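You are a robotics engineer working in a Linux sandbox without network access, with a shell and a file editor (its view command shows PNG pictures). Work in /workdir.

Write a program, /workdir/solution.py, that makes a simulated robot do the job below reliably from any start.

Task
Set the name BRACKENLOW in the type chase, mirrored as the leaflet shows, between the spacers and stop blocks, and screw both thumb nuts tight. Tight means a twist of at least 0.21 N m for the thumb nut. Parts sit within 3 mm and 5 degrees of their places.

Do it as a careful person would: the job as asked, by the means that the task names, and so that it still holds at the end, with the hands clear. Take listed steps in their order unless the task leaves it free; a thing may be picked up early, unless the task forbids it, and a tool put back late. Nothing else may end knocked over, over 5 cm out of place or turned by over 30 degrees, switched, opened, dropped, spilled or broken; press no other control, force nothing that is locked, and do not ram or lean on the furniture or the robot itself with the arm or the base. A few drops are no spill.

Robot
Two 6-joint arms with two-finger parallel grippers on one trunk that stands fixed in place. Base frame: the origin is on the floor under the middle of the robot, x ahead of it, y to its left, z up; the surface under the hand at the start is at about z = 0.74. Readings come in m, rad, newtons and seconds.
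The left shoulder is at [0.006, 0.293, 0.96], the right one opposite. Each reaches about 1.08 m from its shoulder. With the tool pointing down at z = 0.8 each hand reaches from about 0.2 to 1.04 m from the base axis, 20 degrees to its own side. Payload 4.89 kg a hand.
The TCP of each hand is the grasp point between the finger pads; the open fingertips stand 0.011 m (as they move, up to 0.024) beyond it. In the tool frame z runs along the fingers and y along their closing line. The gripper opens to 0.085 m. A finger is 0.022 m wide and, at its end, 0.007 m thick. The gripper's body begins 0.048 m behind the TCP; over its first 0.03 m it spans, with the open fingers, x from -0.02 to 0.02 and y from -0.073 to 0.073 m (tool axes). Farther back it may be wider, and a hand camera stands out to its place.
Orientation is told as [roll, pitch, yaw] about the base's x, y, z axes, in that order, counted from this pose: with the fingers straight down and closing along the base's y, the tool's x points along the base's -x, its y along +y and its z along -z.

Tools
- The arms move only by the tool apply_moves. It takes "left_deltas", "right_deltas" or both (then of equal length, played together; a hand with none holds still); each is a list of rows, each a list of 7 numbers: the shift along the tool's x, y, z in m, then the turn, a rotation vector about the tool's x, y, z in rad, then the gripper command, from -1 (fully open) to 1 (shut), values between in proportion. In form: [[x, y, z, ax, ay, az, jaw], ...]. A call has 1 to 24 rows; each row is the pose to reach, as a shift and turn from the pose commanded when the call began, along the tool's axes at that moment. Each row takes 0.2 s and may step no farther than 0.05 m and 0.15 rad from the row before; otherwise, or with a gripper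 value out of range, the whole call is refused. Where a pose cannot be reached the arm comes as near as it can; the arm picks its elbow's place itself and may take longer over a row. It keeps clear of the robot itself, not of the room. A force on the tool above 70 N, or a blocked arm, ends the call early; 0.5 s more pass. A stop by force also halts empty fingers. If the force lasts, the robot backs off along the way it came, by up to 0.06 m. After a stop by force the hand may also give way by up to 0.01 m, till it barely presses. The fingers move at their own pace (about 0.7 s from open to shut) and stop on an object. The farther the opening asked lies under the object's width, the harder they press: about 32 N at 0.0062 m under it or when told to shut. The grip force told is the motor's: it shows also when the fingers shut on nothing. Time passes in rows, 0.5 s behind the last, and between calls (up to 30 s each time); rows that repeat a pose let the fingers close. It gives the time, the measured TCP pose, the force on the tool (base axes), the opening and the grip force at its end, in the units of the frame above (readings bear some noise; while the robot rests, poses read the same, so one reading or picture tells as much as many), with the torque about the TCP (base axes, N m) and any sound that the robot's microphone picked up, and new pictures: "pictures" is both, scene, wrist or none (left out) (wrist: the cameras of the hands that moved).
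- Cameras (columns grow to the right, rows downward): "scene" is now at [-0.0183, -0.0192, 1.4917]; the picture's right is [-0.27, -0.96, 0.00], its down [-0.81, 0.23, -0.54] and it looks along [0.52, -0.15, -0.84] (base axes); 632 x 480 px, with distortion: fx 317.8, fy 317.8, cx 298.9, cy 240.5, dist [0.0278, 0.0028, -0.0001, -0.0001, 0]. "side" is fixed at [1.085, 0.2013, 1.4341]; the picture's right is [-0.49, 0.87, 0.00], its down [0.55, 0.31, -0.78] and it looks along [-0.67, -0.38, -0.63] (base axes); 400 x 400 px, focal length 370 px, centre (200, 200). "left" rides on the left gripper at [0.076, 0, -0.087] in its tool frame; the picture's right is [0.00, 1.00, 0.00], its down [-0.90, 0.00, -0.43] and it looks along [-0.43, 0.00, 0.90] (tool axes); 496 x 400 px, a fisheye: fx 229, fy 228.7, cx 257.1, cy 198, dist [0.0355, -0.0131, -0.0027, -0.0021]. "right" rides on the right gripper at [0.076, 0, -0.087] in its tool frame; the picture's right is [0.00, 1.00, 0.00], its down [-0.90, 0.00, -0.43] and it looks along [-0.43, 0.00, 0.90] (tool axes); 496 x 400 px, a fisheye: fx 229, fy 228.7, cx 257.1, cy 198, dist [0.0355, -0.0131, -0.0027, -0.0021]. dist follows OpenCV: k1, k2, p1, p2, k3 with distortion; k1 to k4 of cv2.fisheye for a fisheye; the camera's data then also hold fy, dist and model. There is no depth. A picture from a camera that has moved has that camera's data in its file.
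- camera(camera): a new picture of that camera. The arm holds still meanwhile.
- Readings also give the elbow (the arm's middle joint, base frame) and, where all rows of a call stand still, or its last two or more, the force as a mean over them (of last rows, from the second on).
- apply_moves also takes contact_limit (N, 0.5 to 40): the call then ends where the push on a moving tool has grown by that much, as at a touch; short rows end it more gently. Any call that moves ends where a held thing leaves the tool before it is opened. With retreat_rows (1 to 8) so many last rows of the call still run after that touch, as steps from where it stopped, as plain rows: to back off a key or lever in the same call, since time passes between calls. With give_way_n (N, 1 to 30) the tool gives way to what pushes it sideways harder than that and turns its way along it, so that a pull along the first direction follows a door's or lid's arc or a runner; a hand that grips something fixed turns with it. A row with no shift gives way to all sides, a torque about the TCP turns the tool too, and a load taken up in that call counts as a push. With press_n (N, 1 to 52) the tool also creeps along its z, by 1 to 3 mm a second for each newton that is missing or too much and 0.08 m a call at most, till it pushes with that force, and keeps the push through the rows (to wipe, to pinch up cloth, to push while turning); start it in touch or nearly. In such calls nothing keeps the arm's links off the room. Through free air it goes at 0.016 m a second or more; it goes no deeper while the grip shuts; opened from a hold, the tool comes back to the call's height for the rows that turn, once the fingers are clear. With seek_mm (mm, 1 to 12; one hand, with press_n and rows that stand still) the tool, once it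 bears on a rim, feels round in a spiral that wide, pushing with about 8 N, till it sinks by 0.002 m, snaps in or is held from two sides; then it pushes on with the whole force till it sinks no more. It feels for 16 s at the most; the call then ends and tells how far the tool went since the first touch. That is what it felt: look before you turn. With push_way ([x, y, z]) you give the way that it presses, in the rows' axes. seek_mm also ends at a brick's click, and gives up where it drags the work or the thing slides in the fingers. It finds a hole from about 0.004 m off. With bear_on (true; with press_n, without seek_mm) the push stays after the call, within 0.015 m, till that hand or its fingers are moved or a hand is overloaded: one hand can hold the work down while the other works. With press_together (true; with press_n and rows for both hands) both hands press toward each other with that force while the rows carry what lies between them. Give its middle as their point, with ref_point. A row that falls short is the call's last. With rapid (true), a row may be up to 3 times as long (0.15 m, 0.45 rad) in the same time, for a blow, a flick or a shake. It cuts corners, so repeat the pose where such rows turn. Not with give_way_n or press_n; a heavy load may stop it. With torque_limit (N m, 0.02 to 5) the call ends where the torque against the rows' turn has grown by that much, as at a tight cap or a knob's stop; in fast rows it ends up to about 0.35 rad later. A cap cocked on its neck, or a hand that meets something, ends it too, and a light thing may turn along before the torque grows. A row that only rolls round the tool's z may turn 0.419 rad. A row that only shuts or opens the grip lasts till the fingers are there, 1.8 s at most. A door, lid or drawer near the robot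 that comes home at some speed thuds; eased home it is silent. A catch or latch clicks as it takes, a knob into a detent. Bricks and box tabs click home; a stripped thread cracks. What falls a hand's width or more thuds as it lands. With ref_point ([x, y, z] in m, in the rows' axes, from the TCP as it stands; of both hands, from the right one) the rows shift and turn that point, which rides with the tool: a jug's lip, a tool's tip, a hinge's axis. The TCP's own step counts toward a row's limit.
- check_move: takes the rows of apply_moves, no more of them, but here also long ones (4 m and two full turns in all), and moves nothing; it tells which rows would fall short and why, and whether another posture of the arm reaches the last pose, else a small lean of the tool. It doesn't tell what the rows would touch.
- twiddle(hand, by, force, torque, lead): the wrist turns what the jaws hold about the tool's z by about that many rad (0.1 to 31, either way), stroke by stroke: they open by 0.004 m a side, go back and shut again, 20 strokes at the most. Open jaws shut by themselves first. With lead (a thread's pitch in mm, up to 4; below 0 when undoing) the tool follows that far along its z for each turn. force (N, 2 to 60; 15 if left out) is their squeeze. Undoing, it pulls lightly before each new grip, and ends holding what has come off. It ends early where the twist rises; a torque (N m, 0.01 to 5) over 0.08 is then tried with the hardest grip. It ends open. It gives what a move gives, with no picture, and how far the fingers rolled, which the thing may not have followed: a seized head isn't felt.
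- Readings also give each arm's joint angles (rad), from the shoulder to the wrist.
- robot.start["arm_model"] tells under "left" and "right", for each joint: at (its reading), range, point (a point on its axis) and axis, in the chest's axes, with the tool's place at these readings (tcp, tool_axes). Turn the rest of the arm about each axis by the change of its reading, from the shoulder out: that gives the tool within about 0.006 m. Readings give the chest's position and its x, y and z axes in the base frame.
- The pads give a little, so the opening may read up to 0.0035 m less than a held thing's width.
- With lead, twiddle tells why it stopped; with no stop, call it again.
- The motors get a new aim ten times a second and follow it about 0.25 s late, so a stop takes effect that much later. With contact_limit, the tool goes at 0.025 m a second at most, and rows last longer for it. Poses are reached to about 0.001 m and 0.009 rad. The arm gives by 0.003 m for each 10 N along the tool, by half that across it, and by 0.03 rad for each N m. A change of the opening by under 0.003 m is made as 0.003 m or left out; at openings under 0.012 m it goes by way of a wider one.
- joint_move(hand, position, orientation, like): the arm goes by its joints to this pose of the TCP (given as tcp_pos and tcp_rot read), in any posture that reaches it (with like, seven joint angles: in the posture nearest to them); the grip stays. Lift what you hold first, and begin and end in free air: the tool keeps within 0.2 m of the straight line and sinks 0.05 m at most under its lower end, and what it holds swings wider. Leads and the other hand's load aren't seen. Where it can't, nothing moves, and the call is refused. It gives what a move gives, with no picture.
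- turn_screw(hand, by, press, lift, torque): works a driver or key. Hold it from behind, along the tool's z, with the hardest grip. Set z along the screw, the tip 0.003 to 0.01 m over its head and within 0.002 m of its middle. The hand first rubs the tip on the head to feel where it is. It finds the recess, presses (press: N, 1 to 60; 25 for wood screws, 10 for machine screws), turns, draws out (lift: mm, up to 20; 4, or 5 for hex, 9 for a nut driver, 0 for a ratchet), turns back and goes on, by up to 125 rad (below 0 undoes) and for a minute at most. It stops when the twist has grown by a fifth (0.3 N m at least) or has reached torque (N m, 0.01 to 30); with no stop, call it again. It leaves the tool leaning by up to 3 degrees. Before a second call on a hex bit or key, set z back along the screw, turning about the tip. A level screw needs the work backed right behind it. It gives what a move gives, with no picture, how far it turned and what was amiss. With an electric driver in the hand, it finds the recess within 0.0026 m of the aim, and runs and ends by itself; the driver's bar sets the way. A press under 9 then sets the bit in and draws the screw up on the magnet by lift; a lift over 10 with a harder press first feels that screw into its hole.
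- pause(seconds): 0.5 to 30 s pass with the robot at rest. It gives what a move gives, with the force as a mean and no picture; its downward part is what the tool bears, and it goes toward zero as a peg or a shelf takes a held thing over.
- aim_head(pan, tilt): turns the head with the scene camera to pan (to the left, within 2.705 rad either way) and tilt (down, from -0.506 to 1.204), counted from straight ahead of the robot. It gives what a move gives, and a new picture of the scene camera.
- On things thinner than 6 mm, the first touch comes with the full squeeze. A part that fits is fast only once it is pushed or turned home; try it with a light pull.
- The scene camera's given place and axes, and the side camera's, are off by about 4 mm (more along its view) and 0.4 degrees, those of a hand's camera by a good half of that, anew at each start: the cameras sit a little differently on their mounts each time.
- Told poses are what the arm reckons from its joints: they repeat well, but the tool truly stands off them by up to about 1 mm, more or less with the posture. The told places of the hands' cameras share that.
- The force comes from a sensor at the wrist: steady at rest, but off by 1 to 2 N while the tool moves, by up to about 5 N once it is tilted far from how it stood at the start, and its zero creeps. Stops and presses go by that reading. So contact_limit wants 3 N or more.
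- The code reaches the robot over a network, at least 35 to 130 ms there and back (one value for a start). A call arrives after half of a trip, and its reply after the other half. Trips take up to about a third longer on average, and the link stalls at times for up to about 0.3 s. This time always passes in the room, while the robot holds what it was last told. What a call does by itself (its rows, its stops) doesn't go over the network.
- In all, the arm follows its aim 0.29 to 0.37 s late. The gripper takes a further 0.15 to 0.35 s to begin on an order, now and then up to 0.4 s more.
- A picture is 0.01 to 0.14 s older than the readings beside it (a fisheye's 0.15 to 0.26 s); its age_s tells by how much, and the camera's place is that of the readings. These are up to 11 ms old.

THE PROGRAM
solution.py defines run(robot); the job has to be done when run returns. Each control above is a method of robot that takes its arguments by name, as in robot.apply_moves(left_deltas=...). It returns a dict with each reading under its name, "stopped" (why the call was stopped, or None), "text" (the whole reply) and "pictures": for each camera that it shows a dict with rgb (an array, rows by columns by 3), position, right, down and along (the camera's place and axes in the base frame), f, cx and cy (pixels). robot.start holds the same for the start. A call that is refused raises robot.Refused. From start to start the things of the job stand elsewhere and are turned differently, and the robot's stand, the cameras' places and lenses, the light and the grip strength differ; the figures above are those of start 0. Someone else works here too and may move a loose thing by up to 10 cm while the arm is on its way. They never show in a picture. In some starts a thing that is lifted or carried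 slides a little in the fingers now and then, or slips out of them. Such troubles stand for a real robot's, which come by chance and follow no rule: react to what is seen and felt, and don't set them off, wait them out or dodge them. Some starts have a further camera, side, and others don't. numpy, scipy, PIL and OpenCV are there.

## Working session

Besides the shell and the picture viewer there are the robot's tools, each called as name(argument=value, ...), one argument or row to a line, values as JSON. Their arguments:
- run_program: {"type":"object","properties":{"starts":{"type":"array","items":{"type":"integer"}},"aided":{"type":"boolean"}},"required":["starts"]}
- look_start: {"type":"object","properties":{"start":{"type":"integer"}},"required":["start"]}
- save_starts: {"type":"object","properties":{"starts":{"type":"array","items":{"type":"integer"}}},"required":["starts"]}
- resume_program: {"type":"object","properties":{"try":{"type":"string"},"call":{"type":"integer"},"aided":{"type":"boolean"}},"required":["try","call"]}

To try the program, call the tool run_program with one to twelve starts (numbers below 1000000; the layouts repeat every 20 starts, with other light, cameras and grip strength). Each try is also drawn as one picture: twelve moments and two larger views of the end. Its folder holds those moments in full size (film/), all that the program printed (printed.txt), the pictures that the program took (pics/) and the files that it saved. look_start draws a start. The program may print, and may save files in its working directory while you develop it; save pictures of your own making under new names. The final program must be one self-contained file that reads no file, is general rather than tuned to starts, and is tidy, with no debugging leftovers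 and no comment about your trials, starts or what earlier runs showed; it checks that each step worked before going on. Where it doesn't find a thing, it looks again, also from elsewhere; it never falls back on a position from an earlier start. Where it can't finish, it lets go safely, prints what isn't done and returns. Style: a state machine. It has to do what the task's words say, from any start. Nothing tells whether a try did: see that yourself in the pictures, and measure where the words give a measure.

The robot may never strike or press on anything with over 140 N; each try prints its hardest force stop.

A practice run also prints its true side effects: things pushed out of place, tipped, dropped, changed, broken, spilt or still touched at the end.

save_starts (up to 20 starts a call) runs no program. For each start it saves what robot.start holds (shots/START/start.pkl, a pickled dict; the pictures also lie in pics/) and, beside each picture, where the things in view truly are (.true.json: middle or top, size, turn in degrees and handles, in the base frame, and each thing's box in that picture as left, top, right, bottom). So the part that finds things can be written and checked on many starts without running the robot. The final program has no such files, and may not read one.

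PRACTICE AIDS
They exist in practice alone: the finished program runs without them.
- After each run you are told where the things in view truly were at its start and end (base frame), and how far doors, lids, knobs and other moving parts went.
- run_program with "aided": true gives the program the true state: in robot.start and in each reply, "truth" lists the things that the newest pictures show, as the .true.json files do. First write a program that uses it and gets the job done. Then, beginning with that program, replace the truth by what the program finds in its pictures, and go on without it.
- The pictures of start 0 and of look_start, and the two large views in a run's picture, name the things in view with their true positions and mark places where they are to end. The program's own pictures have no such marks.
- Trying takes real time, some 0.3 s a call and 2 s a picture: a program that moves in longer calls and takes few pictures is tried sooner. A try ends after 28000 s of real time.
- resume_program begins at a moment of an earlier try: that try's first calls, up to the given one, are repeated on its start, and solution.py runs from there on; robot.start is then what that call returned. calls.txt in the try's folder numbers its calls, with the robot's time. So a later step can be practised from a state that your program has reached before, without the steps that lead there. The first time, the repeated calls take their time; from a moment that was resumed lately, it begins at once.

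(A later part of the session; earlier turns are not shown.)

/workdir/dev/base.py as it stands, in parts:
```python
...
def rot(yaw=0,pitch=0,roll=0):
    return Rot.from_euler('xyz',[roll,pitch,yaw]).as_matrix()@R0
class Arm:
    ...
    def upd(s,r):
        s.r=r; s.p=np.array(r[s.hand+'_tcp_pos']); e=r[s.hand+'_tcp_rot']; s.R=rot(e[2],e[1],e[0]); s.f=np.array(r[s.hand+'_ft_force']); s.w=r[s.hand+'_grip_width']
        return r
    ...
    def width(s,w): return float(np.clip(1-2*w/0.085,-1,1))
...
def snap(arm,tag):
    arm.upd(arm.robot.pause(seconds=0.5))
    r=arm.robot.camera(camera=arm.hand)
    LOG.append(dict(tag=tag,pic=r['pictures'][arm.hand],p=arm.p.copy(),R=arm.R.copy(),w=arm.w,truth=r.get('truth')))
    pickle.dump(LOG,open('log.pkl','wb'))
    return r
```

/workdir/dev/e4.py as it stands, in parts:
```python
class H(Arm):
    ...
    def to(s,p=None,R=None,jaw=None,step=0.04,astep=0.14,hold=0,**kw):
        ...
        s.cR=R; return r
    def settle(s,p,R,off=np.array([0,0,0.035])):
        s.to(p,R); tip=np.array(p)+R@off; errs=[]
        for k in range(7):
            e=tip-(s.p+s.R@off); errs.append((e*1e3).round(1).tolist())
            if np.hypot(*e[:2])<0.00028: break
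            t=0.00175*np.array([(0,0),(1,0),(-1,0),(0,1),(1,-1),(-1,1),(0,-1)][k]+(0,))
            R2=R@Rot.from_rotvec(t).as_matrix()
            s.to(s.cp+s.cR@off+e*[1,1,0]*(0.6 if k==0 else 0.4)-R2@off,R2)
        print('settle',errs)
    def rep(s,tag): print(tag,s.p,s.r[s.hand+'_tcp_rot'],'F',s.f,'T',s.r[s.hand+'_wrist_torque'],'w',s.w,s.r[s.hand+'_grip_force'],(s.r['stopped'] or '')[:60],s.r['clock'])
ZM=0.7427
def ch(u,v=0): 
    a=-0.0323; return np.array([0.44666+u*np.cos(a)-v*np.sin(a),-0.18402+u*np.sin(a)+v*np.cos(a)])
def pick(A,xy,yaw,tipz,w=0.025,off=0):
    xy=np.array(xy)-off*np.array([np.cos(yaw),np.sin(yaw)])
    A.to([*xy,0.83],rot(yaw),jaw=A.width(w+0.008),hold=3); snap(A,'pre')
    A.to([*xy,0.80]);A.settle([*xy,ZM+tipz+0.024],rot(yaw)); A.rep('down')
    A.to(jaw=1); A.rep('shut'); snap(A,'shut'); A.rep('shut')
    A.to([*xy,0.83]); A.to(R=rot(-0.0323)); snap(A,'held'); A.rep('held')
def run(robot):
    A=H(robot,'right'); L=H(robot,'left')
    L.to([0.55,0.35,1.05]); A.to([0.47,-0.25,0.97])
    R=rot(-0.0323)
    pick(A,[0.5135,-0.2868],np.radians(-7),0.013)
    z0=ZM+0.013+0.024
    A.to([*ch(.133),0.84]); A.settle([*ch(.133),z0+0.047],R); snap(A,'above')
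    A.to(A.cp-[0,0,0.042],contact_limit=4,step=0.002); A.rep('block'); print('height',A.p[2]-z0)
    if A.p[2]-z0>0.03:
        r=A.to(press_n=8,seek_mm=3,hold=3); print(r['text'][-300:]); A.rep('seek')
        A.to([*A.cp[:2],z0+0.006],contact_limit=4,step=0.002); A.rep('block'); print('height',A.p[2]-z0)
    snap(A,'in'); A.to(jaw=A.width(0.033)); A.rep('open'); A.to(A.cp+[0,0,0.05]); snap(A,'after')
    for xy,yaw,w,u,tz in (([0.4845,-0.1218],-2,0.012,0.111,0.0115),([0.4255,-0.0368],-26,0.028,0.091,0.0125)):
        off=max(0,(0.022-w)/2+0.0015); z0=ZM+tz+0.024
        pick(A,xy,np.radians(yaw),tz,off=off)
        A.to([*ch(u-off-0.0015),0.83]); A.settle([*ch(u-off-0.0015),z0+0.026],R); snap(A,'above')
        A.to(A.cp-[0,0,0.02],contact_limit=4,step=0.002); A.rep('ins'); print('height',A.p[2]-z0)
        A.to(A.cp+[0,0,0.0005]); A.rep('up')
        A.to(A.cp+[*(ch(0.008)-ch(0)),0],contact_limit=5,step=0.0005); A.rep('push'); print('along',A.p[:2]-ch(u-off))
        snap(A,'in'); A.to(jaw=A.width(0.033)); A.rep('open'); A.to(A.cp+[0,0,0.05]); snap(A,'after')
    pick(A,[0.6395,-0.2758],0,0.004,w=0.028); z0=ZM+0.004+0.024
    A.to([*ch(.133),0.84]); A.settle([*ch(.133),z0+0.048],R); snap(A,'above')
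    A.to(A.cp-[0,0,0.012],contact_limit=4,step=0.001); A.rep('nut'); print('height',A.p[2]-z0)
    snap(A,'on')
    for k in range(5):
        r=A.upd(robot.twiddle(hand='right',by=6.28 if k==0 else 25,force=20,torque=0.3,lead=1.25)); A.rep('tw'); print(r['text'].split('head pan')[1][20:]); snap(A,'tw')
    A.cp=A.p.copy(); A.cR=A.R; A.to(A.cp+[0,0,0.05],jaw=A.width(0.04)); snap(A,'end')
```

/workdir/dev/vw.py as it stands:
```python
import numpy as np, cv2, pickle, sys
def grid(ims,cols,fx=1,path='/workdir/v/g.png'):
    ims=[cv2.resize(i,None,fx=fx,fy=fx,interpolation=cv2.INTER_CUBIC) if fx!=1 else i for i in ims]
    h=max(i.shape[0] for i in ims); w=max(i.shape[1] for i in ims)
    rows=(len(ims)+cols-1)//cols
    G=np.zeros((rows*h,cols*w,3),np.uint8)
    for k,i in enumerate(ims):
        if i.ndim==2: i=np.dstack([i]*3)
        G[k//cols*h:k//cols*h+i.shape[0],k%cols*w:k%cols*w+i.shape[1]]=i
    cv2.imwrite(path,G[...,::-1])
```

run_program(
  starts=[0],
  aided=true,
)

```text
start 0: the program ran to its end; ended at 276 s after 134 calls; force stops 0; side effects: none; picture: runs/006_start0/film.png
truly, at the start (base frame, m): type chase middle [0.445, -0.237, 0.765], turned 178.0 degrees; brass letter w middle [0.426, -0.037, 0.755], turned 154.0 degrees; brass letter o middle [0.576, -0.088, 0.755], turned 174.0 degrees; brass letter l middle [0.552, -0.031, 0.755], turned -164.0 degrees; brass letter n middle [0.38, -0.037, 0.755], turned -180.0 degrees; brass letter e middle [0.374, -0.095, 0.755], turned 160.0 degrees; brass letter k middle [0.64, -0.188, 0.755], turned -153.0 degrees; brass letter c middle [0.645, -0.039, 0.755], turned 157.0 degrees; brass letter a middle [0.3, -0.039, 0.755], turned 158.0 degrees; brass letter r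 middle [0.493, -0.045, 0.755], turned 14.0 degrees; brass letter b middle [0.52, -0.115, 0.755], turned -179.0 degrees; silver spacer middle [0.485, -0.122, 0.753], turned -2.0 degrees; black stop block middle [0.514, -0.287, 0.755], turned 173.0 degrees; silver spacer middle [0.43, -0.091, 0.753], turned 55.0 degrees; black stop block middle [0.351, -0.249, 0.755], turned -162.0 degrees; thumb nut middle [0.64, -0.276, 0.75], turned 161.0 degrees
truly, at the end (base frame, m): type chase middle [0.445, -0.237, 0.765], turned 178.0 degrees; brass letter w middle [0.537, -0.187, 0.763], turned 178.0 degrees; brass letter o middle [0.576, -0.088, 0.755], turned 174.0 degrees; brass letter l middle [0.552, -0.031, 0.755], turned -164.0 degrees; brass letter n middle [0.38, -0.037, 0.755], turned -180.0 degrees; brass letter e middle [0.374, -0.095, 0.755], turned 160.0 degrees; brass letter k middle [0.64, -0.188, 0.755], turned -153.0 degrees; brass letter c middle [0.645, -0.039, 0.755], turned 157.0 degrees; brass letter a middle [0.3, -0.039, 0.755], turned 158.0 degrees; brass letter r middle [0.493, -0.045, 0.755], turned 14.0 degrees; brass letter b middle [0.52, -0.115, 0.755], turned -179.0 degrees; silver spacer middle [0.557, -0.188, 0.761], turned -2.0 degrees; black stop block middle [0.579, -0.188, 0.772], turned 178.0 degrees; silver spacer middle [0.43, -0.091, 0.753], turned 55.0 degrees; black stop block middle [0.351, -0.249, 0.755], turned -162.0 degrees; thumb nut middle [0.572, -0.18, 0.793], turned 14.0 degrees
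0.8295] [-0.002, 0.0, -0.033] F [ 0.4  0.  -1.3] T [0.01, 0.07, 0.0] w 0.0252 32.0  77.0
settle [[0.2, 0.5, 0.1], [-0.1, 0.6, 0.3], [-0.4, -0.3, 0.2], [-0.4, -0.2, 0.1], [-0.4, -0.2, 0.1], [-0.4, -0.2, 0.1], [-0.2, 0.7, 0.4]]
ins [ 0.536  -0.1868  0.7889] [0.0, 0.0, -0.033] F [ 0.  -0.2 -0.2] T [0.03, -0.02, 0.0] w 0.0252 31.8 stopped in row 11 (right hand): the force on the tool change 89.8
height 0.009700000000000042
up [ 0.5359 -0.1868  0.7894] [-0.002, 0.0, -0.033] F [ 0.5 -0.5 -1.1] T [0.08, 0.07, 0.0] w 0.0252 31.4  90.7
push [ 0.5367 -0.1872  0.7889] [-0.002, 0.0, -0.033] F [-0.6 -0.2 -1. ] T [0.04, 0.08, 0.0] w 0.0252 31.9 stopped in row 7 (right hand): the force on the tool changed 92.7
along [-0.00091253 -0.00024121]
open [ 0.5368 -0.1873  0.7897] [-0.002, 0.0, -0.033] F [ 0.  -0.3  0.4] T [0.06, 0.02, 0.0] w 0.0336 0.0  95.6
settle [[-0.2, 0.1, -0.4]]
down [ 0.6396 -0.2759  0.7711] [0.0, -0.002, 0.002] F [ 0.2 -0.2 -0.3] T [0.04, 0.03, 0.01] w 0.0363 0.1  102.8
shut [ 0.6396 -0.276   0.7709] [0.0, -0.002, 0.002] F [ 0.2 -0.4  0. ] T [0.07, 0.07, 0.01] w 0.026 31.6  104.3
shut [ 0.6396 -0.276   0.7709] [0.0, -0.002, 0.002] F [ 0.  -0.2 -0.2] T [0.03, 0.05, 0.01] w 0.026 32.6  105.4
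held [ 0.6395 -0.276   0.8297] [0.0, -0.001, -0.028] F [ 0.3 -0.6 -0.6] T [0.1, 0.07, -0.01] w 0.026 32.0  108.5
settle [[0.3, 0.8, 0.3], [0.2, -0.2, 0.3]]
nut [ 0.5798 -0.188   0.8124] [0.0, -0.001, -0.028] F [ 0.2 -0.1  0.1] T [0.02, 0.01, 0.0] w 0.026 31.9 stopped in row 10 (right hand): the force on the tool change 115.5
height 0.04169999999999996
tw [ 0.5791 -0.1881  0.8126] [0.0, -0.003, -0.038] F [ 0.3 -0.1 -0.2] T [0.03, 0.05, 0.0] w 0.0393 0.0  145.3
]
fingers rolled: 6.283
strokes: 4
tw [ 0.5794 -0.1882  0.8175] [-0.007, -0.002, -2.48] F [ 0.2 -0.1 -0.1] T [0.02, 0.05, 0.0] w 0.0393 0.1  211.5
]
fingers rolled: 18.151
strokes: 7
tw [ 0.5804 -0.1883  0.8271] [0.007, 0.01, 0.658] F [0.9 0.1 0.7] T [0.02, 0.14, -0.01] w 0.0 25.7 the grip shut on nothing 265.5
]
fingers rolled: 9.425
strokes: 4
stopped: the grip shut on nothing
tw [ 0.5805 -0.1883  0.8271] [0.007, 0.01, 0.658] F [ 0.6 -0.1  0.5] T [0.05, 0.1, -0.01] w 0.0 25.7 the jaws are shut, and hold nothing 268.8
]
fingers rolled: 0.0
strokes: 0
stopped: the jaws are shut, and hold nothing
tw [ 0.5805 -0.1883  0.8271] [0.007, 0.01, 0.658] F [ 0.7 -0.1  0.6] T [0.04, 0.11, -0.02] w 0.0 26.1 the jaws are shut, and hold nothing 272.2
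]
fingers rolled: 0.0
strokes: 0
stopped: the jaws are shut, and hold nothing
```

```bash
cd /workdir; D=$(ls -d runs/*|tail -1); head -c 4800 $D/printed.txt; python3 -c "
import sys; sys.path.insert(0,'dev')
from vw import *
L=pickle.load(open('$D/log.pkl','rb'))
grid([l['pic']['rgb'][130:330,147:367] for l in L],7,1.25)
print([l['tag'] for l in L])
"
```

```text
settle [[0.0, 0.1, -0.1]]
down [ 0.5134 -0.2868  0.7798] [-0.004, -0.002, -0.126] F [-0.2 -0.2  0.3] T [0.03, -0.01, 0.01] w 0.0328 0.1  9.1
shut [ 0.5134 -0.2869  0.7793] [-0.002, -0.002, -0.126] F [-0.3  0.1 -0.1] T [0.04, -0.02, 0.01] w 0.0252 31.6  10.6
shut [ 0.5134 -0.2869  0.7793] [-0.002, -0.002, -0.126] F [-0.3 -0.1  0.1] T [0.06, 0.01, 0.01] w 0.0252 31.6  11.6
held [ 0.5128 -0.2871  0.8301] [-0.003, -0.002, -0.033] F [ 0.4  0.1 -2. ] T [-0.01, 0.07, -0.02] w 0.0252 31.3  14.8
settle [[-0.1, 0.2, 0.5]]
block [ 0.5801 -0.1883  0.7973] [-0.003, -0.002, -0.033] F [-0.4 -0.2 -0.1] T [0.04, 0.0, 0.01] w 0.0252 31.8 stopped in row 18 (right hand): the force on the tool change 24.0
height 0.01759999999999995
open [ 0.5801 -0.1883  0.7974] [-0.003, -0.002, -0.033] F [0.1 0.  0.3] T [0.01, 0.03, 0.01] w 0.0336 0.2  26.4
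settle [[0.0, 0.1, 0.2]]
down [ 0.478  -0.1216  0.778 ] [-0.003, 0.0, -0.033] F [ 0.2 -0.2  0.2] T [0.03, 0.03, 0.0] w 0.0336 0.1  33.7
shut [ 0.4779 -0.1217  0.7781] [-0.003, -0.002, -0.033] F [ 0.1 -0.4  0.3] T [0.05, 0.03, -0.01] w 0.0252 32.0  35.1
shut [ 0.4779 -0.1217  0.7781] [-0.003, -0.002, -0.033] F [ 0.1 -0.4  0.5] T [0.04, 0.04, -0.01] w 0.0252 31.4  36.2
held [ 0.4779 -0.122   0.8298] [-0.003, -0.002, -0.033] F [ 0.1 -0.2 -1.1] T [0.03, 0.04, -0.01] w 0.0252 31.8  39.4
settle [[0.3, 0.6, -0.4], [-0.1, -0.4, -0.0], [-0.1, -0.3, -0.0], [0.3, 0.7, 0.2], [0.3, 0.7, 0.2], [-0.2, -0.4, 0.4], [-0.2, -0.4, 0.3]]
ins [ 0.5498 -0.1875  0.7856] [-0.003, -0.002, -0.033] F [ 0.  -0.1  0.2] T [0.02, 0.0, 0.0] w 0.0252 31.6 stopped in row 11 (right hand): the force on the tool change 52.2
height 0.007399999999999962
up [ 0.5498 -0.1875  0.7856] [-0.003, -0.002, -0.033] F [ 0.  -0.1  0. ] T [0.01, -0.01, 0.0] w 0.0252 31.9  53.0
push [ 0.5502 -0.1873  0.7856] [-0.003, -0.002, -0.033] F [-0.7  0.  -0.3] T [0.03, 0.01, 0.02] w 0.0252 31.7 stopped in row 6 (right hand): the force on the tool changed 54.9
along [-9.05492837e-04  9.47631191e-05]
open [ 0.5503 -0.1873  0.7856] [-0.003, -0.002, -0.033] F [-0.2  0.   0. ] T [0.0, -0.01, 0.02] w 0.0332 0.2  57.4
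settle [[-0.4, 0.5, 0.2], [-0.3, 0.5, 0.2], [-0.3, 0.6, 0.2], [0.4, -0.7, 0.2], [0.4, -0.7, 0.2], [-0.3, 0.6, 0.1], [-0.2, 0.6, 0.2]]
down [ 0.4249 -0.0364  0.7792] [-0.002, 0.0, -0.454] F [ 0.2 -0.4 -0.4] T [0.08, 0.05, 0.0] w 0.0332 0.0  70.9
shut [ 0.426  -0.0364  0.7791] [-0.002, 0.0, -0.454] F [-0.1 -0.5 -0.7] T [0.03, 0.07, 0.01] w 0.0252 32.3  72.2
shut [ 0.426  -0.0364  0.7791] [-0.002, 0.0, -0.454] F [ 0.  -0.6 -0.7] T [0.04, 0.07, 0.0] w 0.0252 31.5  73.3
held [ 0.4254 -0.0373  0.8295] [-0.002, 0.0, -0.033] F [ 0.4  0.  -1.3] T [0.01, 0.07, 0.0] w 0.0252 32.0  77.0
settle [[0.2, 0.5, 0.1], [-0.1, 0.6, 0.3], [-0.4, -0.3, 0.2], [-0.4, -0.2, 0.1], [-0.4, -0.2, 0.1], [-0.4, -0.2, 0.1], [-0.2, 0.7, 0.4]]
ins [ 0.536  -0.1868  0.7889] [0.0, 0.0, -0.033] F [ 0.  -0.2 -0.2] T [0.03, -0.02, 0.0] w 0.0252 31.8 stopped in row 11 (right hand): the force on the tool change 89.8
height 0.009700000000000042
up [ 0.5359 -0.1868  0.7894] [-0.002, 0.0, -0.033] F [ 0.5 -0.5 -1.1] T [0.08, 0.07, 0.0] w 0.0252 31.4  90.7
push [ 0.5367 -0.1872  0.7889] [-0.002, 0.0, -0.033] F [-0.6 -0.2 -1. ] T [0.04, 0.08, 0.0] w 0.0252 31.9 stopped in row 7 (right hand): the force on the tool changed 92.7
along [-0.00091253 -0.00024121]
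open [ 0.5368 -0.1873  0.7897] [-0.002, 0.0, -0.033] F [ 0.  -0.3  0.4] T [0.06, 0.02, 0.0] w 0.0336 0.0  95.6
settle [[-0.2, 0.1, -0.4]]
down [ 0.6396 -0.2759  0.7711] [0.0, -0.002, 0.002] F [ 0.2 -0.2 -0.3] T [0.04, 0.03, 0.01] w 0.0363 0.1  102.8
shut [ 0.6396 -0.276   0.7709] [0.0, -0.002, 0.002] F [ 0.2 -0.4  0. ] T [0.07, 0.07, 0.01] w 0.026 31.6  104.3
shut [ 0.6396 -0.276   0.7709] [0.0, -0.002, 0.002] F [ 0.  -0.2 -0.2] T [0.03, 0.05, 0.01] w 0.026 32.6  105.4
held [ 0.6395 -0.276   0.8297] [0.0, -0.001, -0.028] F [ 0.3 -0.6 -0.6] T [0.1, 0.07, -0.01] w 0.026 32.0  108.5
settle [[0.3, 0.8, 0.3], [0.2, -0.2, 0.3]]
nut [ 0.5798 -0.188   0.8124] [0.0, -0.001, -0.028] F [ 0.2 -0.1  0.1] T [0.02, 0.01, 0.0] w 0.026 31.9 stopped in row 10 (right hand): the force on the tool change 115.5
height 0.04169999999999996
tw [ 0.5791 -0.1881  0.8126] [0.0, -0.003, -0.038] F [ 0.3 -0.1 -0.2] T [0.03, 0.05, 0.0] w 0.0393 0.0  145.3
]
fingers rolled: 6.283
strokes: 4
tw [ 0.5794 -0.1882  0.8175] [-0.007, -0.002, -2.48] F [ 0.2 -0.1 -0.1] T [0.02, 0.05, 0.0] w 0.0393 0.1  211.5
]
fingers rolled: 18.151
strokes: 7
tw [ 0.5804 -0.1883  0.8271] [0.007, 0.01, 0.658] F [0.9 0.1 0.7] T [0.02, 0.14, -0.01] w 0.0 25.7 the grip shut on nothing 265.5
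]
fingers rolled: 9.425
strokes: 4
stopped: the grip shut on nothing
tw [ 0.5805 -0.1883  0.8271] [0.007, 0.01, 0.658] F [ 0.6 -0.1  0.5] T [0.05, 0.1, -0.01] w 0.0 25.7 the jaws are shut, and hold nothing 268.8
]
f['pre', 'shut', 'held', 'above', 'in', 'after', 'pre', 'shut', 'held', 'above', 'in', 'after', 'pre', 'shut', 'held', 'above', 'in', 'after', 'pre', 'shut', 'held', 'above', 'on', 'tw', 'tw', 'tw', 'tw', 'tw', 'end']
```

View /workdir/v/g.png

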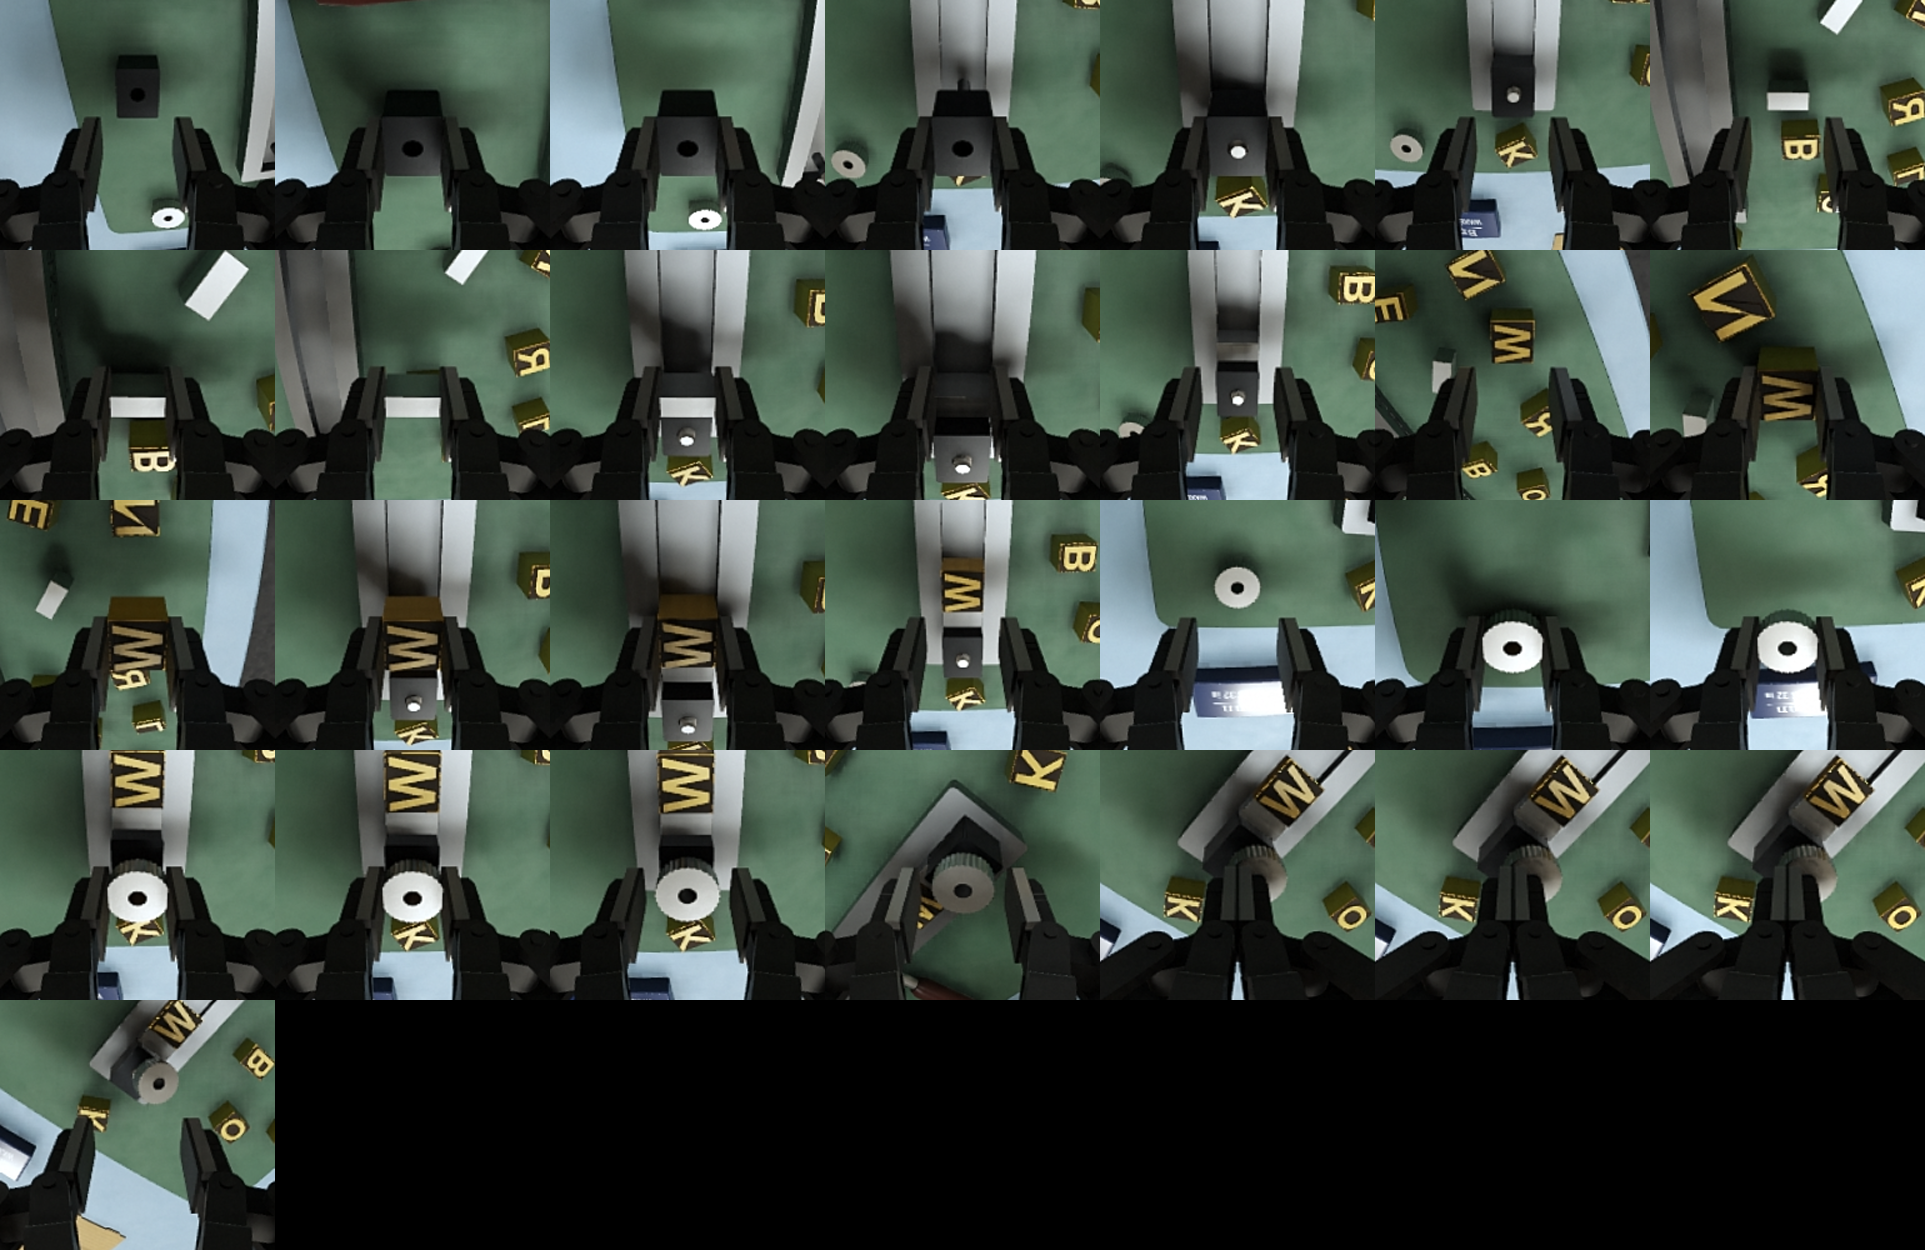

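```bash
cd /workdir; python3 - <<'E'
s=open('dev/e4.py').read()
head=s[:s.index('def run(robot):')]
a=head.index('    def settle'); b=head.index('    def rep')
head=head[:a]+'''    def jac(s,pt):
        m=s.robot.start['arm_model'][s.hand]; q=np.array(s.r[s.hand+'_joint angles'])
        T=np.eye(3); t=np.zeros(3); ax=[]; an=[]
        for i in (0,1,3,4,5,6):
            a=T@m['axis'][i]; o=T@m['point'][i]+t; ax.append(a); an.append(o)
            Q=Rot.from_rotvec(a*(q[i]-m['at'][i])).as_matrix(); T=Q@T; t=Q@(t-o)+o
        tip=T@m['tcp']+t+pt
        return np.array([np.r_[np.cross(a,tip-o),a] for a,o in zip(ax,an)])*np.radians(0.1)
    def settle(s,p,R,off=np.array([0,0,0.035])):
        s.to(p,R); tip=np.array(p)+R@off; errs=[]
        N=np.array(np.meshgrid(*[range(-2,3)]*5,range(-3,4))).reshape(6,-1).T
        for k in range(5):
            e=np.r_[s.p+s.R@off-tip,Rot.from_matrix(s.R@R.T).as_rotvec()]; errs.append((e*1e3).round(1).tolist())
            if np.hypot(*e[:2])<0.00022: break
            D=N@s.jac(s.R@off); c=(((e+D)/[.00015,.00015,.0008,.004,.004,.005])**2).sum(1)+0.05*abs(N).sum(1)
            d=D[c.argmin()]
            R2=Rot.from_rotvec(d[3:]).as_matrix()@s.cR
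            s.to(s.cp+s.cR@off+d[:3]-R2@off,R2); errs.append(('pred',((e+d)[:2]*1e3).round(1).tolist()))
        print('settle',errs)
'''+head[b:]
open('dev/h.py','w').write(head)
E
cat > dev/e5.py <<'E'
def tail(r): print('   >',r['text'].split('head pan')[1][20:].strip().replace('\n',' | '))
def run(robot):
    A=H(robot,'right'); L=H(robot,'left')
    L.to([0.55,0.35,1.05]); A.to([0.47,-0.25,0.97])
    R=rot(-0.0323)
    for u in (-.133,-0.05,0.03,0.1): A.to([*ch(u),0.84]); A.settle([*ch(u),0.82],R)
    pick(A,[0.5135,-0.2868],np.radians(-7),0.013)
    z0=ZM+0.013+0.024
    A.to([*ch(.133),0.84]); A.settle([*ch(.1334),z0+0.047],R)
    A.to(A.cp-[0,0,0.042],contact_limit=4,step=0.002); A.rep('block'); print('height',A.p[2]-z0)
    if A.p[2]-z0>0.012:
        r=A.to(press_n=8,seek_mm=2,hold=3); tail(r); A.rep('seek'); print('height',A.p[2]-z0)
    snap(A,'in'); A.to(jaw=A.width(0.033)); A.rep('open'); A.to(A.cp+[0,0,0.05]); snap(A,'after')
    pick(A,[0.6395,-0.2758],0,0.004,w=0.028); z0=ZM+0.004+0.024
    A.to([*ch(.133),0.84]); A.settle([*ch(.133),z0+0.048],R); snap(A,'above')
    A.to(A.cp-[0,0,0.02],contact_limit=4,step=0.001); A.rep('nut'); print('height',A.p[2]-z0)
    snap(A,'on')
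    for k in range(6):
        r=A.upd(robot.apply_moves(right_deltas=[[0,0,0,0,0,0.13*(j+1),1] for j in range(3)],press_n=4)); A.rep('turn'); print('height',A.p[2]-z0); tail(r)
    snap(A,'turned')
    for k in range(3):
        r=A.upd(robot.twiddle(hand='right',by=6.28 if k==0 else 25,force=20,torque=0.3,lead=1.25)); A.rep('tw'); print('height',A.p[2]-z0); tail(r); snap(A,'tw')
    A.cp=A.p.copy(); A.cR=A.R; A.to(A.cp+[0,0,0.05],jaw=A.width(0.04)); snap(A,'end')
E
cat dev/base.py dev/h.py dev/e5.py > solution.py
```

```text
(no output)
```

run_program(
  starts=[0],
  aided=true,
)

```text
start 0: the program ran to its end; ended at 260 s after 102 calls; force stops 0; side effects: none; picture: runs/007_start0/film.png
truly, at the start (base frame, m): type chase middle [0.445, -0.237, 0.765], turned 178.0 degrees; brass letter w middle [0.426, -0.037, 0.755], turned 154.0 degrees; brass letter o middle [0.576, -0.088, 0.755], turned 174.0 degrees; brass letter l middle [0.552, -0.031, 0.755], turned -164.0 degrees; brass letter n middle [0.38, -0.037, 0.755], turned -180.0 degrees; brass letter e middle [0.374, -0.095, 0.755], turned 160.0 degrees; brass letter k middle [0.64, -0.188, 0.755], turned -153.0 degrees; brass letter c middle [0.645, -0.039, 0.755], turned 157.0 degrees; brass letter a middle [0.3, -0.039, 0.755], turned 158.0 degrees; brass letter r middle [0.493, -0.045, 0.755], turned 14.0 degrees; brass letter b middle [0.52, -0.115, 0.755], turned -179.0 degrees; silver spacer middle [0.485, -0.122, 0.753], turned -2.0 degrees; black stop block middle [0.514, -0.287, 0.755], turned 173.0 degrees; silver spacer middle [0.43, -0.091, 0.753], turned 55.0 degrees; black stop block middle [0.351, -0.249, 0.755], turned -162.0 degrees; thumb nut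 middle [0.64, -0.276, 0.75], turned 161.0 degrees
truly, at the end (base frame, m): type chase middle [0.445, -0.237, 0.765], turned 178.0 degrees; brass letter w middle [0.426, -0.037, 0.755], turned 154.0 degrees; brass letter o middle [0.576, -0.088, 0.755], turned 174.0 degrees; brass letter l middle [0.552, -0.031, 0.755], turned -164.0 degrees; brass letter n middle [0.38, -0.037, 0.755], turned -180.0 degrees; brass letter e middle [0.374, -0.095, 0.755], turned 160.0 degrees; brass letter k middle [0.64, -0.188, 0.755], turned -153.0 degrees; brass letter c middle [0.645, -0.039, 0.755], turned 157.0 degrees; brass letter a middle [0.3, -0.039, 0.755], turned 158.0 degrees; brass letter r middle [0.493, -0.045, 0.755], turned 14.0 degrees; brass letter b middle [0.52, -0.115, 0.755], turned -179.0 degrees; silver spacer middle [0.485, -0.122, 0.753], turned -2.0 degrees; black stop block middle [0.579, -0.188, 0.763], turned 178.0 degrees; silver spacer middle [0.43, -0.091, 0.753], turned 55.0 degrees; black stop block middle [0.351, -0.249, 0.755], turned -162.0 degrees; thumb nut middle [0.58, -0.188, 0.782], turned 111.0 degrees
.0, -0.0, -3.0], ('pred', [0.1, -0.1]), [-0.2, -0.6, 0.0, -7.0, 4.0, 5.0], ('pred', [0.1, -0.2]), [0.2, 0.3, 1.1, -0.0, -9.0, -4.0], ('pred', [-0.0, -0.2])]
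down [ 0.6392 -0.2764  0.7711] [-0.009, -0.006, 0.005] F [0.2 0.1 0.2] T [-0.01, 0.05, 0.0] w 0.0363 0.0  71.5
shut [ 0.6392 -0.2763  0.7711] [-0.009, -0.006, 0.005] F [0.1 0.  0.3] T [0.03, 0.04, 0.0] w 0.026 31.4  73.0
shut [ 0.6392 -0.2763  0.7711] [-0.009, -0.006, 0.005] F [ 0.  -0.1  0.4] T [0.07, 0.03, 0.01] w 0.026 31.5  74.1
held [ 0.6401 -0.2757  0.8298] [0.002, -0.004, -0.028] F [-0.2 -0.3 -0.3] T [0.06, 0.0, -0.02] w 0.026 31.9  77.2
settle [[-0.3, -0.0, 0.3, 2.1, 1.9, 4.3], ('pred', [-0.0, 0.0]), [-0.1, 0.5, 0.3, 0.1, 2.0, -4.7], ('pred', [0.0, 0.0]), [0.1, 0.0, 0.2, -2.2, -6.9, 4.3]]
nut [ 0.5794 -0.1881  0.8154] [-0.002, -0.005, -0.028] F [ 0.  -0.2 -0.2] T [0.05, 0.07, 0.0] w 0.026 31.9 stopped in row 7 (right hand): the force on the tool changed 84.4
height 0.04469999999999996
turn [ 0.5793 -0.1884  0.813 ] [-0.002, -0.002, -0.422] F [-0.7 -0.6 -0.4] T [0.12, 0.01, 0.0] w 0.026 31.7  86.8
height 0.04229999999999989
   > ]
turn [ 0.5792 -0.188   0.8107] [-0.004, 0.0, -0.812] F [-3.7  0.8  2.6] T [0.03, 0.12, 0.03] w 0.026 32.1  88.1
height 0.039999999999999925
   > ]
turn [ 0.5794 -0.1878  0.8106] [-0.003, -0.003, -1.199] F [-4.   0.4  3. ] T [0.07, 0.07, 0.03] w 0.026 32.2  89.4
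height 0.039899999999999936
   > ]
turn [ 0.5796 -0.1878  0.8105] [-0.002, -0.005, -1.593] F [0.  3.  1.8] T [0.04, 0.11, 0.02] w 0.026 32.0  90.6
height 0.03979999999999995
   > ]
turn [ 0.5799 -0.1878  0.8101] [0.0, -0.004, -1.985] F [-0.1  3.   2.3] T [0.01, 0.09, 0.02] w 0.026 32.0  91.9
height 0.03939999999999999
   > ]
turn [ 0.5801 -0.1879  0.81  ] [0.002, -0.004, -2.372] F [-2.1 -0.5  4.8] T [0.02, 0.05, 0.04] w 0.026 31.7  93.2
height 0.0393
   > ]
tw [ 0.5797 -0.1884  0.8083] [-0.004, -0.005, -2.376] F [ 0.3 -0.7  0. ] T [0.1, 0.06, 0.0] w 0.0393 0.1  122.4
height 0.03759999999999997
   > ] | fingers rolled: 6.283 | strokes: 3
tw [ 0.58   -0.189   0.8069] [-0.017, 0.002, -2.375] F [ 0.5 -0.2  0.1] T [0.02, 0.08, -0.01] w 0.0393 0.1  185.1
height 0.0361999999999999
   > ] | fingers rolled: 15.708 | strokes: 6
tw [ 0.58   -0.1889  0.804 ] [0.012, 0.018, -0.03] F [ 0.3 -0.1  0.1] T [0.01, 0.06, -0.01] w 0.0393 0.1 the twist at the wrist rose to the torque asked for 256.9
height 0.033299999999999996
   > ] | fingers rolled: 14.294 | strokes: 7 | stopped: the twist at the wrist rose to the torque asked for
```

```bash
cd /workdir; D=$(ls -d runs/*|tail -1); python3 -c "
s=open('$D/printed.txt').read(); print(s[:max(0,len(s)-2900)])"; python3 -c "
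import sys; sys.path.insert(0,'dev')
from vw import *
L=pickle.load(open('$D/log.pkl','rb'))[-7:]
grid([l['pic']['rgb'][150:310,177:337] for l in L],7,1.6)
print([l['tag'] for l in L])
"
```

```text
settle [[-0.3, -0.1, 0.1, -0.1, -2.0, -0.7], ('pred', [-0.0, 0.0]), [-0.3, -0.2, -0.2, -0.1, -2.0, 1.3], ('pred', [-0.0, -0.1]), [0.7, -0.3, -0.1, -0.1, -2.0, -0.7], ('pred', [-0.0, -0.1]), [-0.6, 0.1, 0.0, 4.2, 6.9, -0.7], ('pred', [-0.0, -0.2]), [-0.3, -0.5, 0.0, -9.0, 0.3, -0.7], ('pred', [-0.1, 0.1])]
settle [[-0.2, 0.1, -0.1, -0.1, -2.0, -0.7], ('pred', [0.1, -0.0]), [-0.2, 0.1, 0.0, -0.1, -2.0, -0.7], ('pred', [0.1, -0.0]), [-0.2, 0.1, 0.0, -0.1, -2.0, -0.7], ('pred', [0.1, -0.0]), [1.0, -0.4, 0.1, -0.1, -2.0, -0.7], ('pred', [0.0, 0.0]), [-0.0, 0.1, 0.1, -0.1, -2.0, -0.7]]
settle [[0.1, -0.3, 0.7, -0.1, -2.0, -0.7], ('pred', [-0.0, -0.0]), [0.1, -0.3, -0.5, -0.1, -2.0, -0.7], ('pred', [-0.1, -0.0]), [-0.7, 0.9, -0.5, -0.1, -2.0, -0.7], ('pred', [0.1, -0.1]), [0.0, -0.3, -0.6, -0.1, -2.0, -0.7], ('pred', [0.0, 0.0]), [-0.1, -1.0, 0.9, -9.0, 0.3, 8.3], ('pred', [0.1, -0.0])]
settle [[-0.3, -0.1, -0.2, -0.1, -2.0, -0.7], ('pred', [-0.1, 0.1]), [-0.2, -0.1, -0.1, -0.1, -2.0, -0.7], ('pred', [-0.0, -0.0]), [-0.4, 0.1, 0.1, 2.2, 6.9, -0.7], ('pred', [-0.1, 0.1]), [-0.5, 0.0, 0.0, 2.2, 6.9, -0.7], ('pred', [-0.0, 0.1]), [0.9, -0.6, 0.1, -0.1, -2.0, -0.7], ('pred', [-0.0, 0.2])]
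settle [[0.1, -0.0, -0.5, 2.0, -0.2, 2.2]]
down [ 0.5136 -0.2869  0.7792] [0.002, 0.0, -0.12] F [ 0.3 -0.2 -0.2] T [0.04, 0.07, 0.01] w 0.0328 0.0  34.4
shut [ 0.5131 -0.2867  0.7797] [0.002, -0.002, -0.12] F [0.3 0.3 0.2] T [0.03, 0.07, 0.0] w 0.0252 32.2  35.9
shut [ 0.5131 -0.2867  0.7797] [0.002, -0.002, -0.12] F [0.2 0.  0.4] T [0.06, 0.07, 0.0] w 0.0252 32.2  36.9
held [ 0.5131 -0.2868  0.8302] [0.002, 0.0, -0.031] F [ 0.3  0.2 -1.7] T [-0.02, 0.07, 0.0] w 0.0252 31.9  40.1
settle [[-0.6, -0.1, -0.6, 2.0, -0.1, 1.3], ('pred', [-0.1, -0.0]), [0.4, -0.3, 0.2, 2.0, -0.1, 1.3], ('pred', [0.1, 0.1]), [-0.5, 0.7, 0.5, 2.0, -0.1, 1.3], ('pred', [0.1, -0.2]), [0.6, -0.6, -0.5, 2.0, -0.1, -9.7], ('pred', [0.1, -0.2]), [-0.3, -0.6, 0.2, -6.9, 2.2, 1.3], ('pred', [0.1, -0.1])]
block [ 0.5799 -0.1882  0.8133] [0.002, 0.003, -0.031] F [ 0.2 -0.1 -1.6] T [0.03, 0.05, -0.01] w 0.0252 32.0 stopped in row 9 (right hand): the force on the tool changed 50.8
height 0.03359999999999996
   > ] | stopped in row 4 (right hand): it sank and bears again, or is held from two sides; the commanded pose is now the measured one
seek [ 0.5785 -0.1882  0.7878] [0.0, -0.002, -0.03]
['above', 'on', 'turned', 'tw', 'tw', 'tw', 'end']
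```

View /workdir/v/g.png

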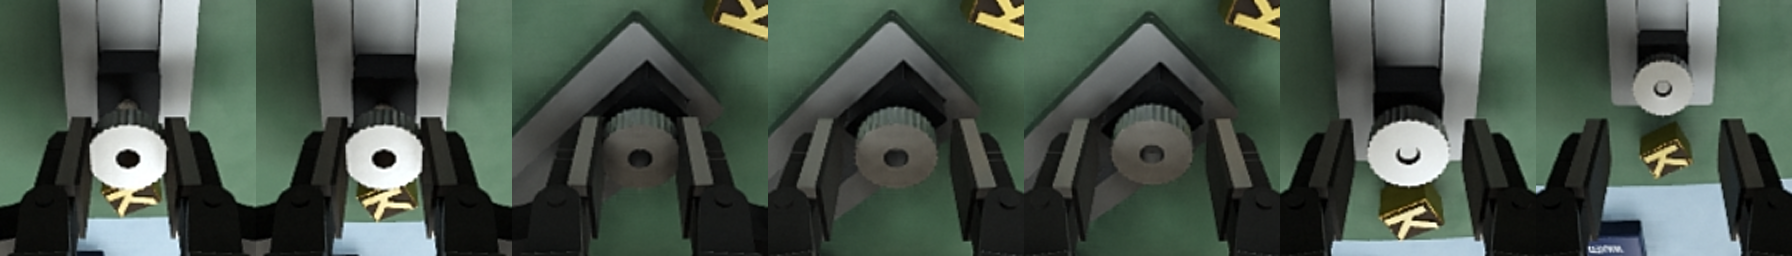

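```bash
cd /workdir
cat > dev/e6.py <<'E'
def run(robot):
    A=H(robot,'right'); L=H(robot,'left')
    L.to([0.55,0.35,1.05]); A.to([0.47,-0.25,0.97])
    rng=np.random.default_rng(0); R=rot(-0.0323)
    def rows(pts,**kw):
        A.upd(robot.apply_moves(right_deltas=[[*map(float,A.cR.T@(p-A.cp)),0,0,0,-1] for p in pts],**kw)); A.cp=np.array(pts[-1])
    f=lambda e:' '.join('%4.1f'%v for v in e*1e3)
    for name,back,rep in (('up',[0,0,.006],1),('diag',[.003,.003,.003],1),('diaghold',[.004,.004,.004],3),('none',None,2)):
        print(name)
        for k in range(5):
            t=np.array([rng.uniform(.31,.58),rng.uniform(-.2,-.17),0.85+rng.uniform(0,.001)])
            A.to(t,R); out=[f(A.p-t)]
            for j in range(3):
                c=A.cp+(t-A.p)
                rows(([c+back] if back else [])+[c]*rep); out.append(f(A.p-t))
            t0=A.p.copy()
            for j in range(2):
                A.to(A.cp-[0,0,0.012],step=0.003 if j else 0.001,contact_limit=5); out.append('d '+f(A.p-t0+[0,0,0.012*(j+1)]))
            print(' | '.join(out),A.r['right_tcp_rot'])
E
cat dev/base.py dev/h.py dev/e6.py > solution.py
```

```text
(no output)
```

run_program(
  starts=[0],
  aided=true,
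)

```text
start 0: the program ran to its end; ended at 200 s after 122 calls; force stops 0; side effects: none; picture: runs/008_start0/film.png
truly, at the start (base frame, m): type chase middle [0.445, -0.237, 0.765], turned 178.0 degrees; brass letter w middle [0.426, -0.037, 0.755], turned 154.0 degrees; brass letter o middle [0.576, -0.088, 0.755], turned 174.0 degrees; brass letter l middle [0.552, -0.031, 0.755], turned -164.0 degrees; brass letter n middle [0.38, -0.037, 0.755], turned -180.0 degrees; brass letter e middle [0.374, -0.095, 0.755], turned 160.0 degrees; brass letter k middle [0.64, -0.188, 0.755], turned -153.0 degrees; brass letter c middle [0.645, -0.039, 0.755], turned 157.0 degrees; brass letter a middle [0.3, -0.039, 0.755], turned 158.0 degrees; brass letter r middle [0.493, -0.045, 0.755], turned 14.0 degrees; brass letter b middle [0.52, -0.115, 0.755], turned -179.0 degrees; silver spacer middle [0.485, -0.122, 0.753], turned -2.0 degrees; black stop block middle [0.514, -0.287, 0.755], turned 173.0 degrees; silver spacer middle [0.43, -0.091, 0.753], turned 55.0 degrees; black stop block middle [0.351, -0.249, 0.755], turned -162.0 degrees; thumb nut middle [0.64, -0.276, 0.75], turned 161.0 degrees
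truly, at the end (base frame, m): type chase middle [0.445, -0.237, 0.765], turned 178.0 degrees; brass letter w middle [0.426, -0.037, 0.755], turned 154.0 degrees; brass letter o middle [0.576, -0.088, 0.755], turned 174.0 degrees; brass letter l middle [0.552, -0.031, 0.755], turned -164.0 degrees; brass letter n middle [0.38, -0.037, 0.755], turned -180.0 degrees; brass letter e middle [0.374, -0.095, 0.755], turned 160.0 degrees; brass letter k middle [0.64, -0.188, 0.755], turned -153.0 degrees; brass letter c middle [0.645, -0.039, 0.755], turned 157.0 degrees; brass letter a middle [0.3, -0.039, 0.755], turned 158.0 degrees; brass letter r middle [0.493, -0.045, 0.755], turned 14.0 degrees; brass letter b middle [0.52, -0.115, 0.755], turned -179.0 degrees; silver spacer middle [0.485, -0.122, 0.753], turned -2.0 degrees; black stop block middle [0.514, -0.287, 0.755], turned 173.0 degrees; silver spacer middle [0.43, -0.091, 0.753], turned 55.0 degrees; black stop block middle [0.351, -0.249, 0.755], turned -162.0 degrees; thumb nut middle [0.64, -0.276, 0.75], turned 161.0 degrees
.3 -0.4  0.1 |  0.2 -0.3  0.1 |  0.1  0.0 -0.2 | d -0.5  0.3  0.3 | d -0.6  0.4  0.3 [-0.002, 0.0, -0.03]
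-0.3 -0.1  0.1 |  0.1 -0.1 -0.2 | -0.1 -0.1  0.4 | -0.2 -0.1  0.2 | d -0.1  0.1 -0.9 | d  0.3  0.2 -0.8 [-0.002, 0.0, -0.03]
 0.0 -0.3 -0.4 |  0.2  0.4  0.7 |  0.1  0.1  0.2 |  0.2  0.1 -0.6 | d -0.5 -0.5 -0.3 | d -0.3 -0.7  0.2 [-0.002, 0.0, -0.03]
 0.4  0.1 -0.1 |  0.2  0.2 -0.1 | -0.1 -0.7  0.2 | -0.2  0.3 -0.6 | d  0.0  0.2 -0.1 | d -0.2  0.1  0.1 [-0.002, 0.0, -0.03]
-0.3  0.1 -0.3 |  0.7  0.1 -0.3 | -0.7  0.1  0.4 |  0.4 -0.0 -0.2 | d  0.2 -0.2  0.7 | d  0.2 -0.2  0.4 [-0.002, 0.0, -0.03]
diag
 1.3  0.4 -0.8 | -0.4 -0.4  0.4 | -0.1  0.4  0.5 |  0.1 -0.3 -0.3 | d -0.8 -0.3  0.1 | d -1.0 -0.6  0.0 [-0.002, 0.0, -0.03]
 0.1 -0.1 -0.5 |  0.4  0.2 -0.0 | -0.8 -0.2 -0.0 |  0.2 -0.2 -0.0 | d  0.0  0.0 -0.0 | d  0.0  0.0  0.2 [-0.002, 0.0, -0.03]
 0.1  0.1 -0.4 |  0.3 -0.0 -0.4 | -0.3 -0.5  0.4 |  0.0  0.6 -0.3 | d  0.0  0.1  0.3 | d -0.2  0.0 -0.1 [-0.002, 0.0, -0.03]
 0.6  0.1 -1.0 | -0.6 -0.3  0.5 | -0.4  0.2 -0.3 |  0.1  0.3 -0.3 | d -0.3  0.0  0.7 | d  0.3 -0.1  0.3 [-0.002, 0.0, -0.03]
 0.2 -0.2 -0.9 |  0.5  0.5  0.2 | -0.5 -0.6  0.2 |  0.2  0.6  0.3 | d  0.1 -0.2 -0.5 | d  0.0 -0.3 -0.7 [-0.002, 0.0, -0.03]
diaghold
-0.4 -0.2 -0.6 |  0.4  0.4 -0.3 | -0.1  0.1  0.7 |  0.4 -0.2 -0.6 | d  0.2  0.0 -0.0 | d -0.1  0.0  0.4 [-0.002, 0.0, -0.03]
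-0.1  0.4 -0.7 |  0.8 -0.2 -0.1 | -0.6  0.4  0.2 |  0.2 -0.2 -0.1 | d -0.4 -0.6  0.5 | d -0.5 -0.6  0.2 [-0.002, 0.0, -0.03]
 0.4  0.7 -0.9 | -0.6  0.1  0.8 |  0.1 -0.1 -0.5 | -0.2 -0.4  0.2 | d -0.1 -0.1 -0.7 | d  0.0 -0.2 -0.7 [-0.002, 0.0, -0.03]
-0.4  0.8 -0.6 |  0.3 -0.1 -0.1 |  0.2 -0.0 -0.2 | -0.3 -0.3  0.5 | d -0.2  0.1 -0.7 | d  0.2  0.3 -0.4 [-0.002, 0.0, -0.03]
-0.3  0.5 -0.9 |  0.2 -0.1  0.2 |  0.3 -0.1  0.3 | -0.8  0.2 -0.6 | d  0.4  0.2 -0.1 | d  0.4  0.4 -0.2 [-0.002, 0.0, -0.03]
none
 0.5  0.5 -0.9 |  0.0 -0.5 -0.0 |  0.0 -0.4 -0.0 | -0.8  1.0  0.2 | d  0.0 -0.2 -0.2 | d  0.7 -0.2 -0.2 [-0.002, 0.0, -0.03]
 0.0 -0.3 -1.0 |  0.3  0.0  0.4 | -0.8  0.3 -0.8 |  0.4  0.0  0.4 | d  0.2  0.0  0.2 | d  0.2  0.0  0.4 [-0.002, 0.0, -0.03]
 0.3 -0.3 -0.9 |  0.2  1.0  0.0 | -0.3 -0.7 -0.1 |  0.2  0.4 -0.3 | d  0.1  0.0  1.2 | d  0.2 -0.2  0.4 [-0.002, 0.0, -0.03]
-0.2 -0.4 -0.6 |  0.1  0.8 -0.8 | -0.2 -0.1  0.4 | -0.3 -0.1  0.3 | d  0.3 -0.1 -0.1 | d  0.2 -0.2 -0.2 [-0.002, 0.0, -0.03]
 0.5  0.6 -0.6 | -0.3 -0.8  0.5 | -0.0  0.3 -0.5 | -0.0  0.2  0.5 | d  0.2  0.2 -0.6 | d  0.4  0.3 -0.1 [-0.002, 0.0, -0.03]
```

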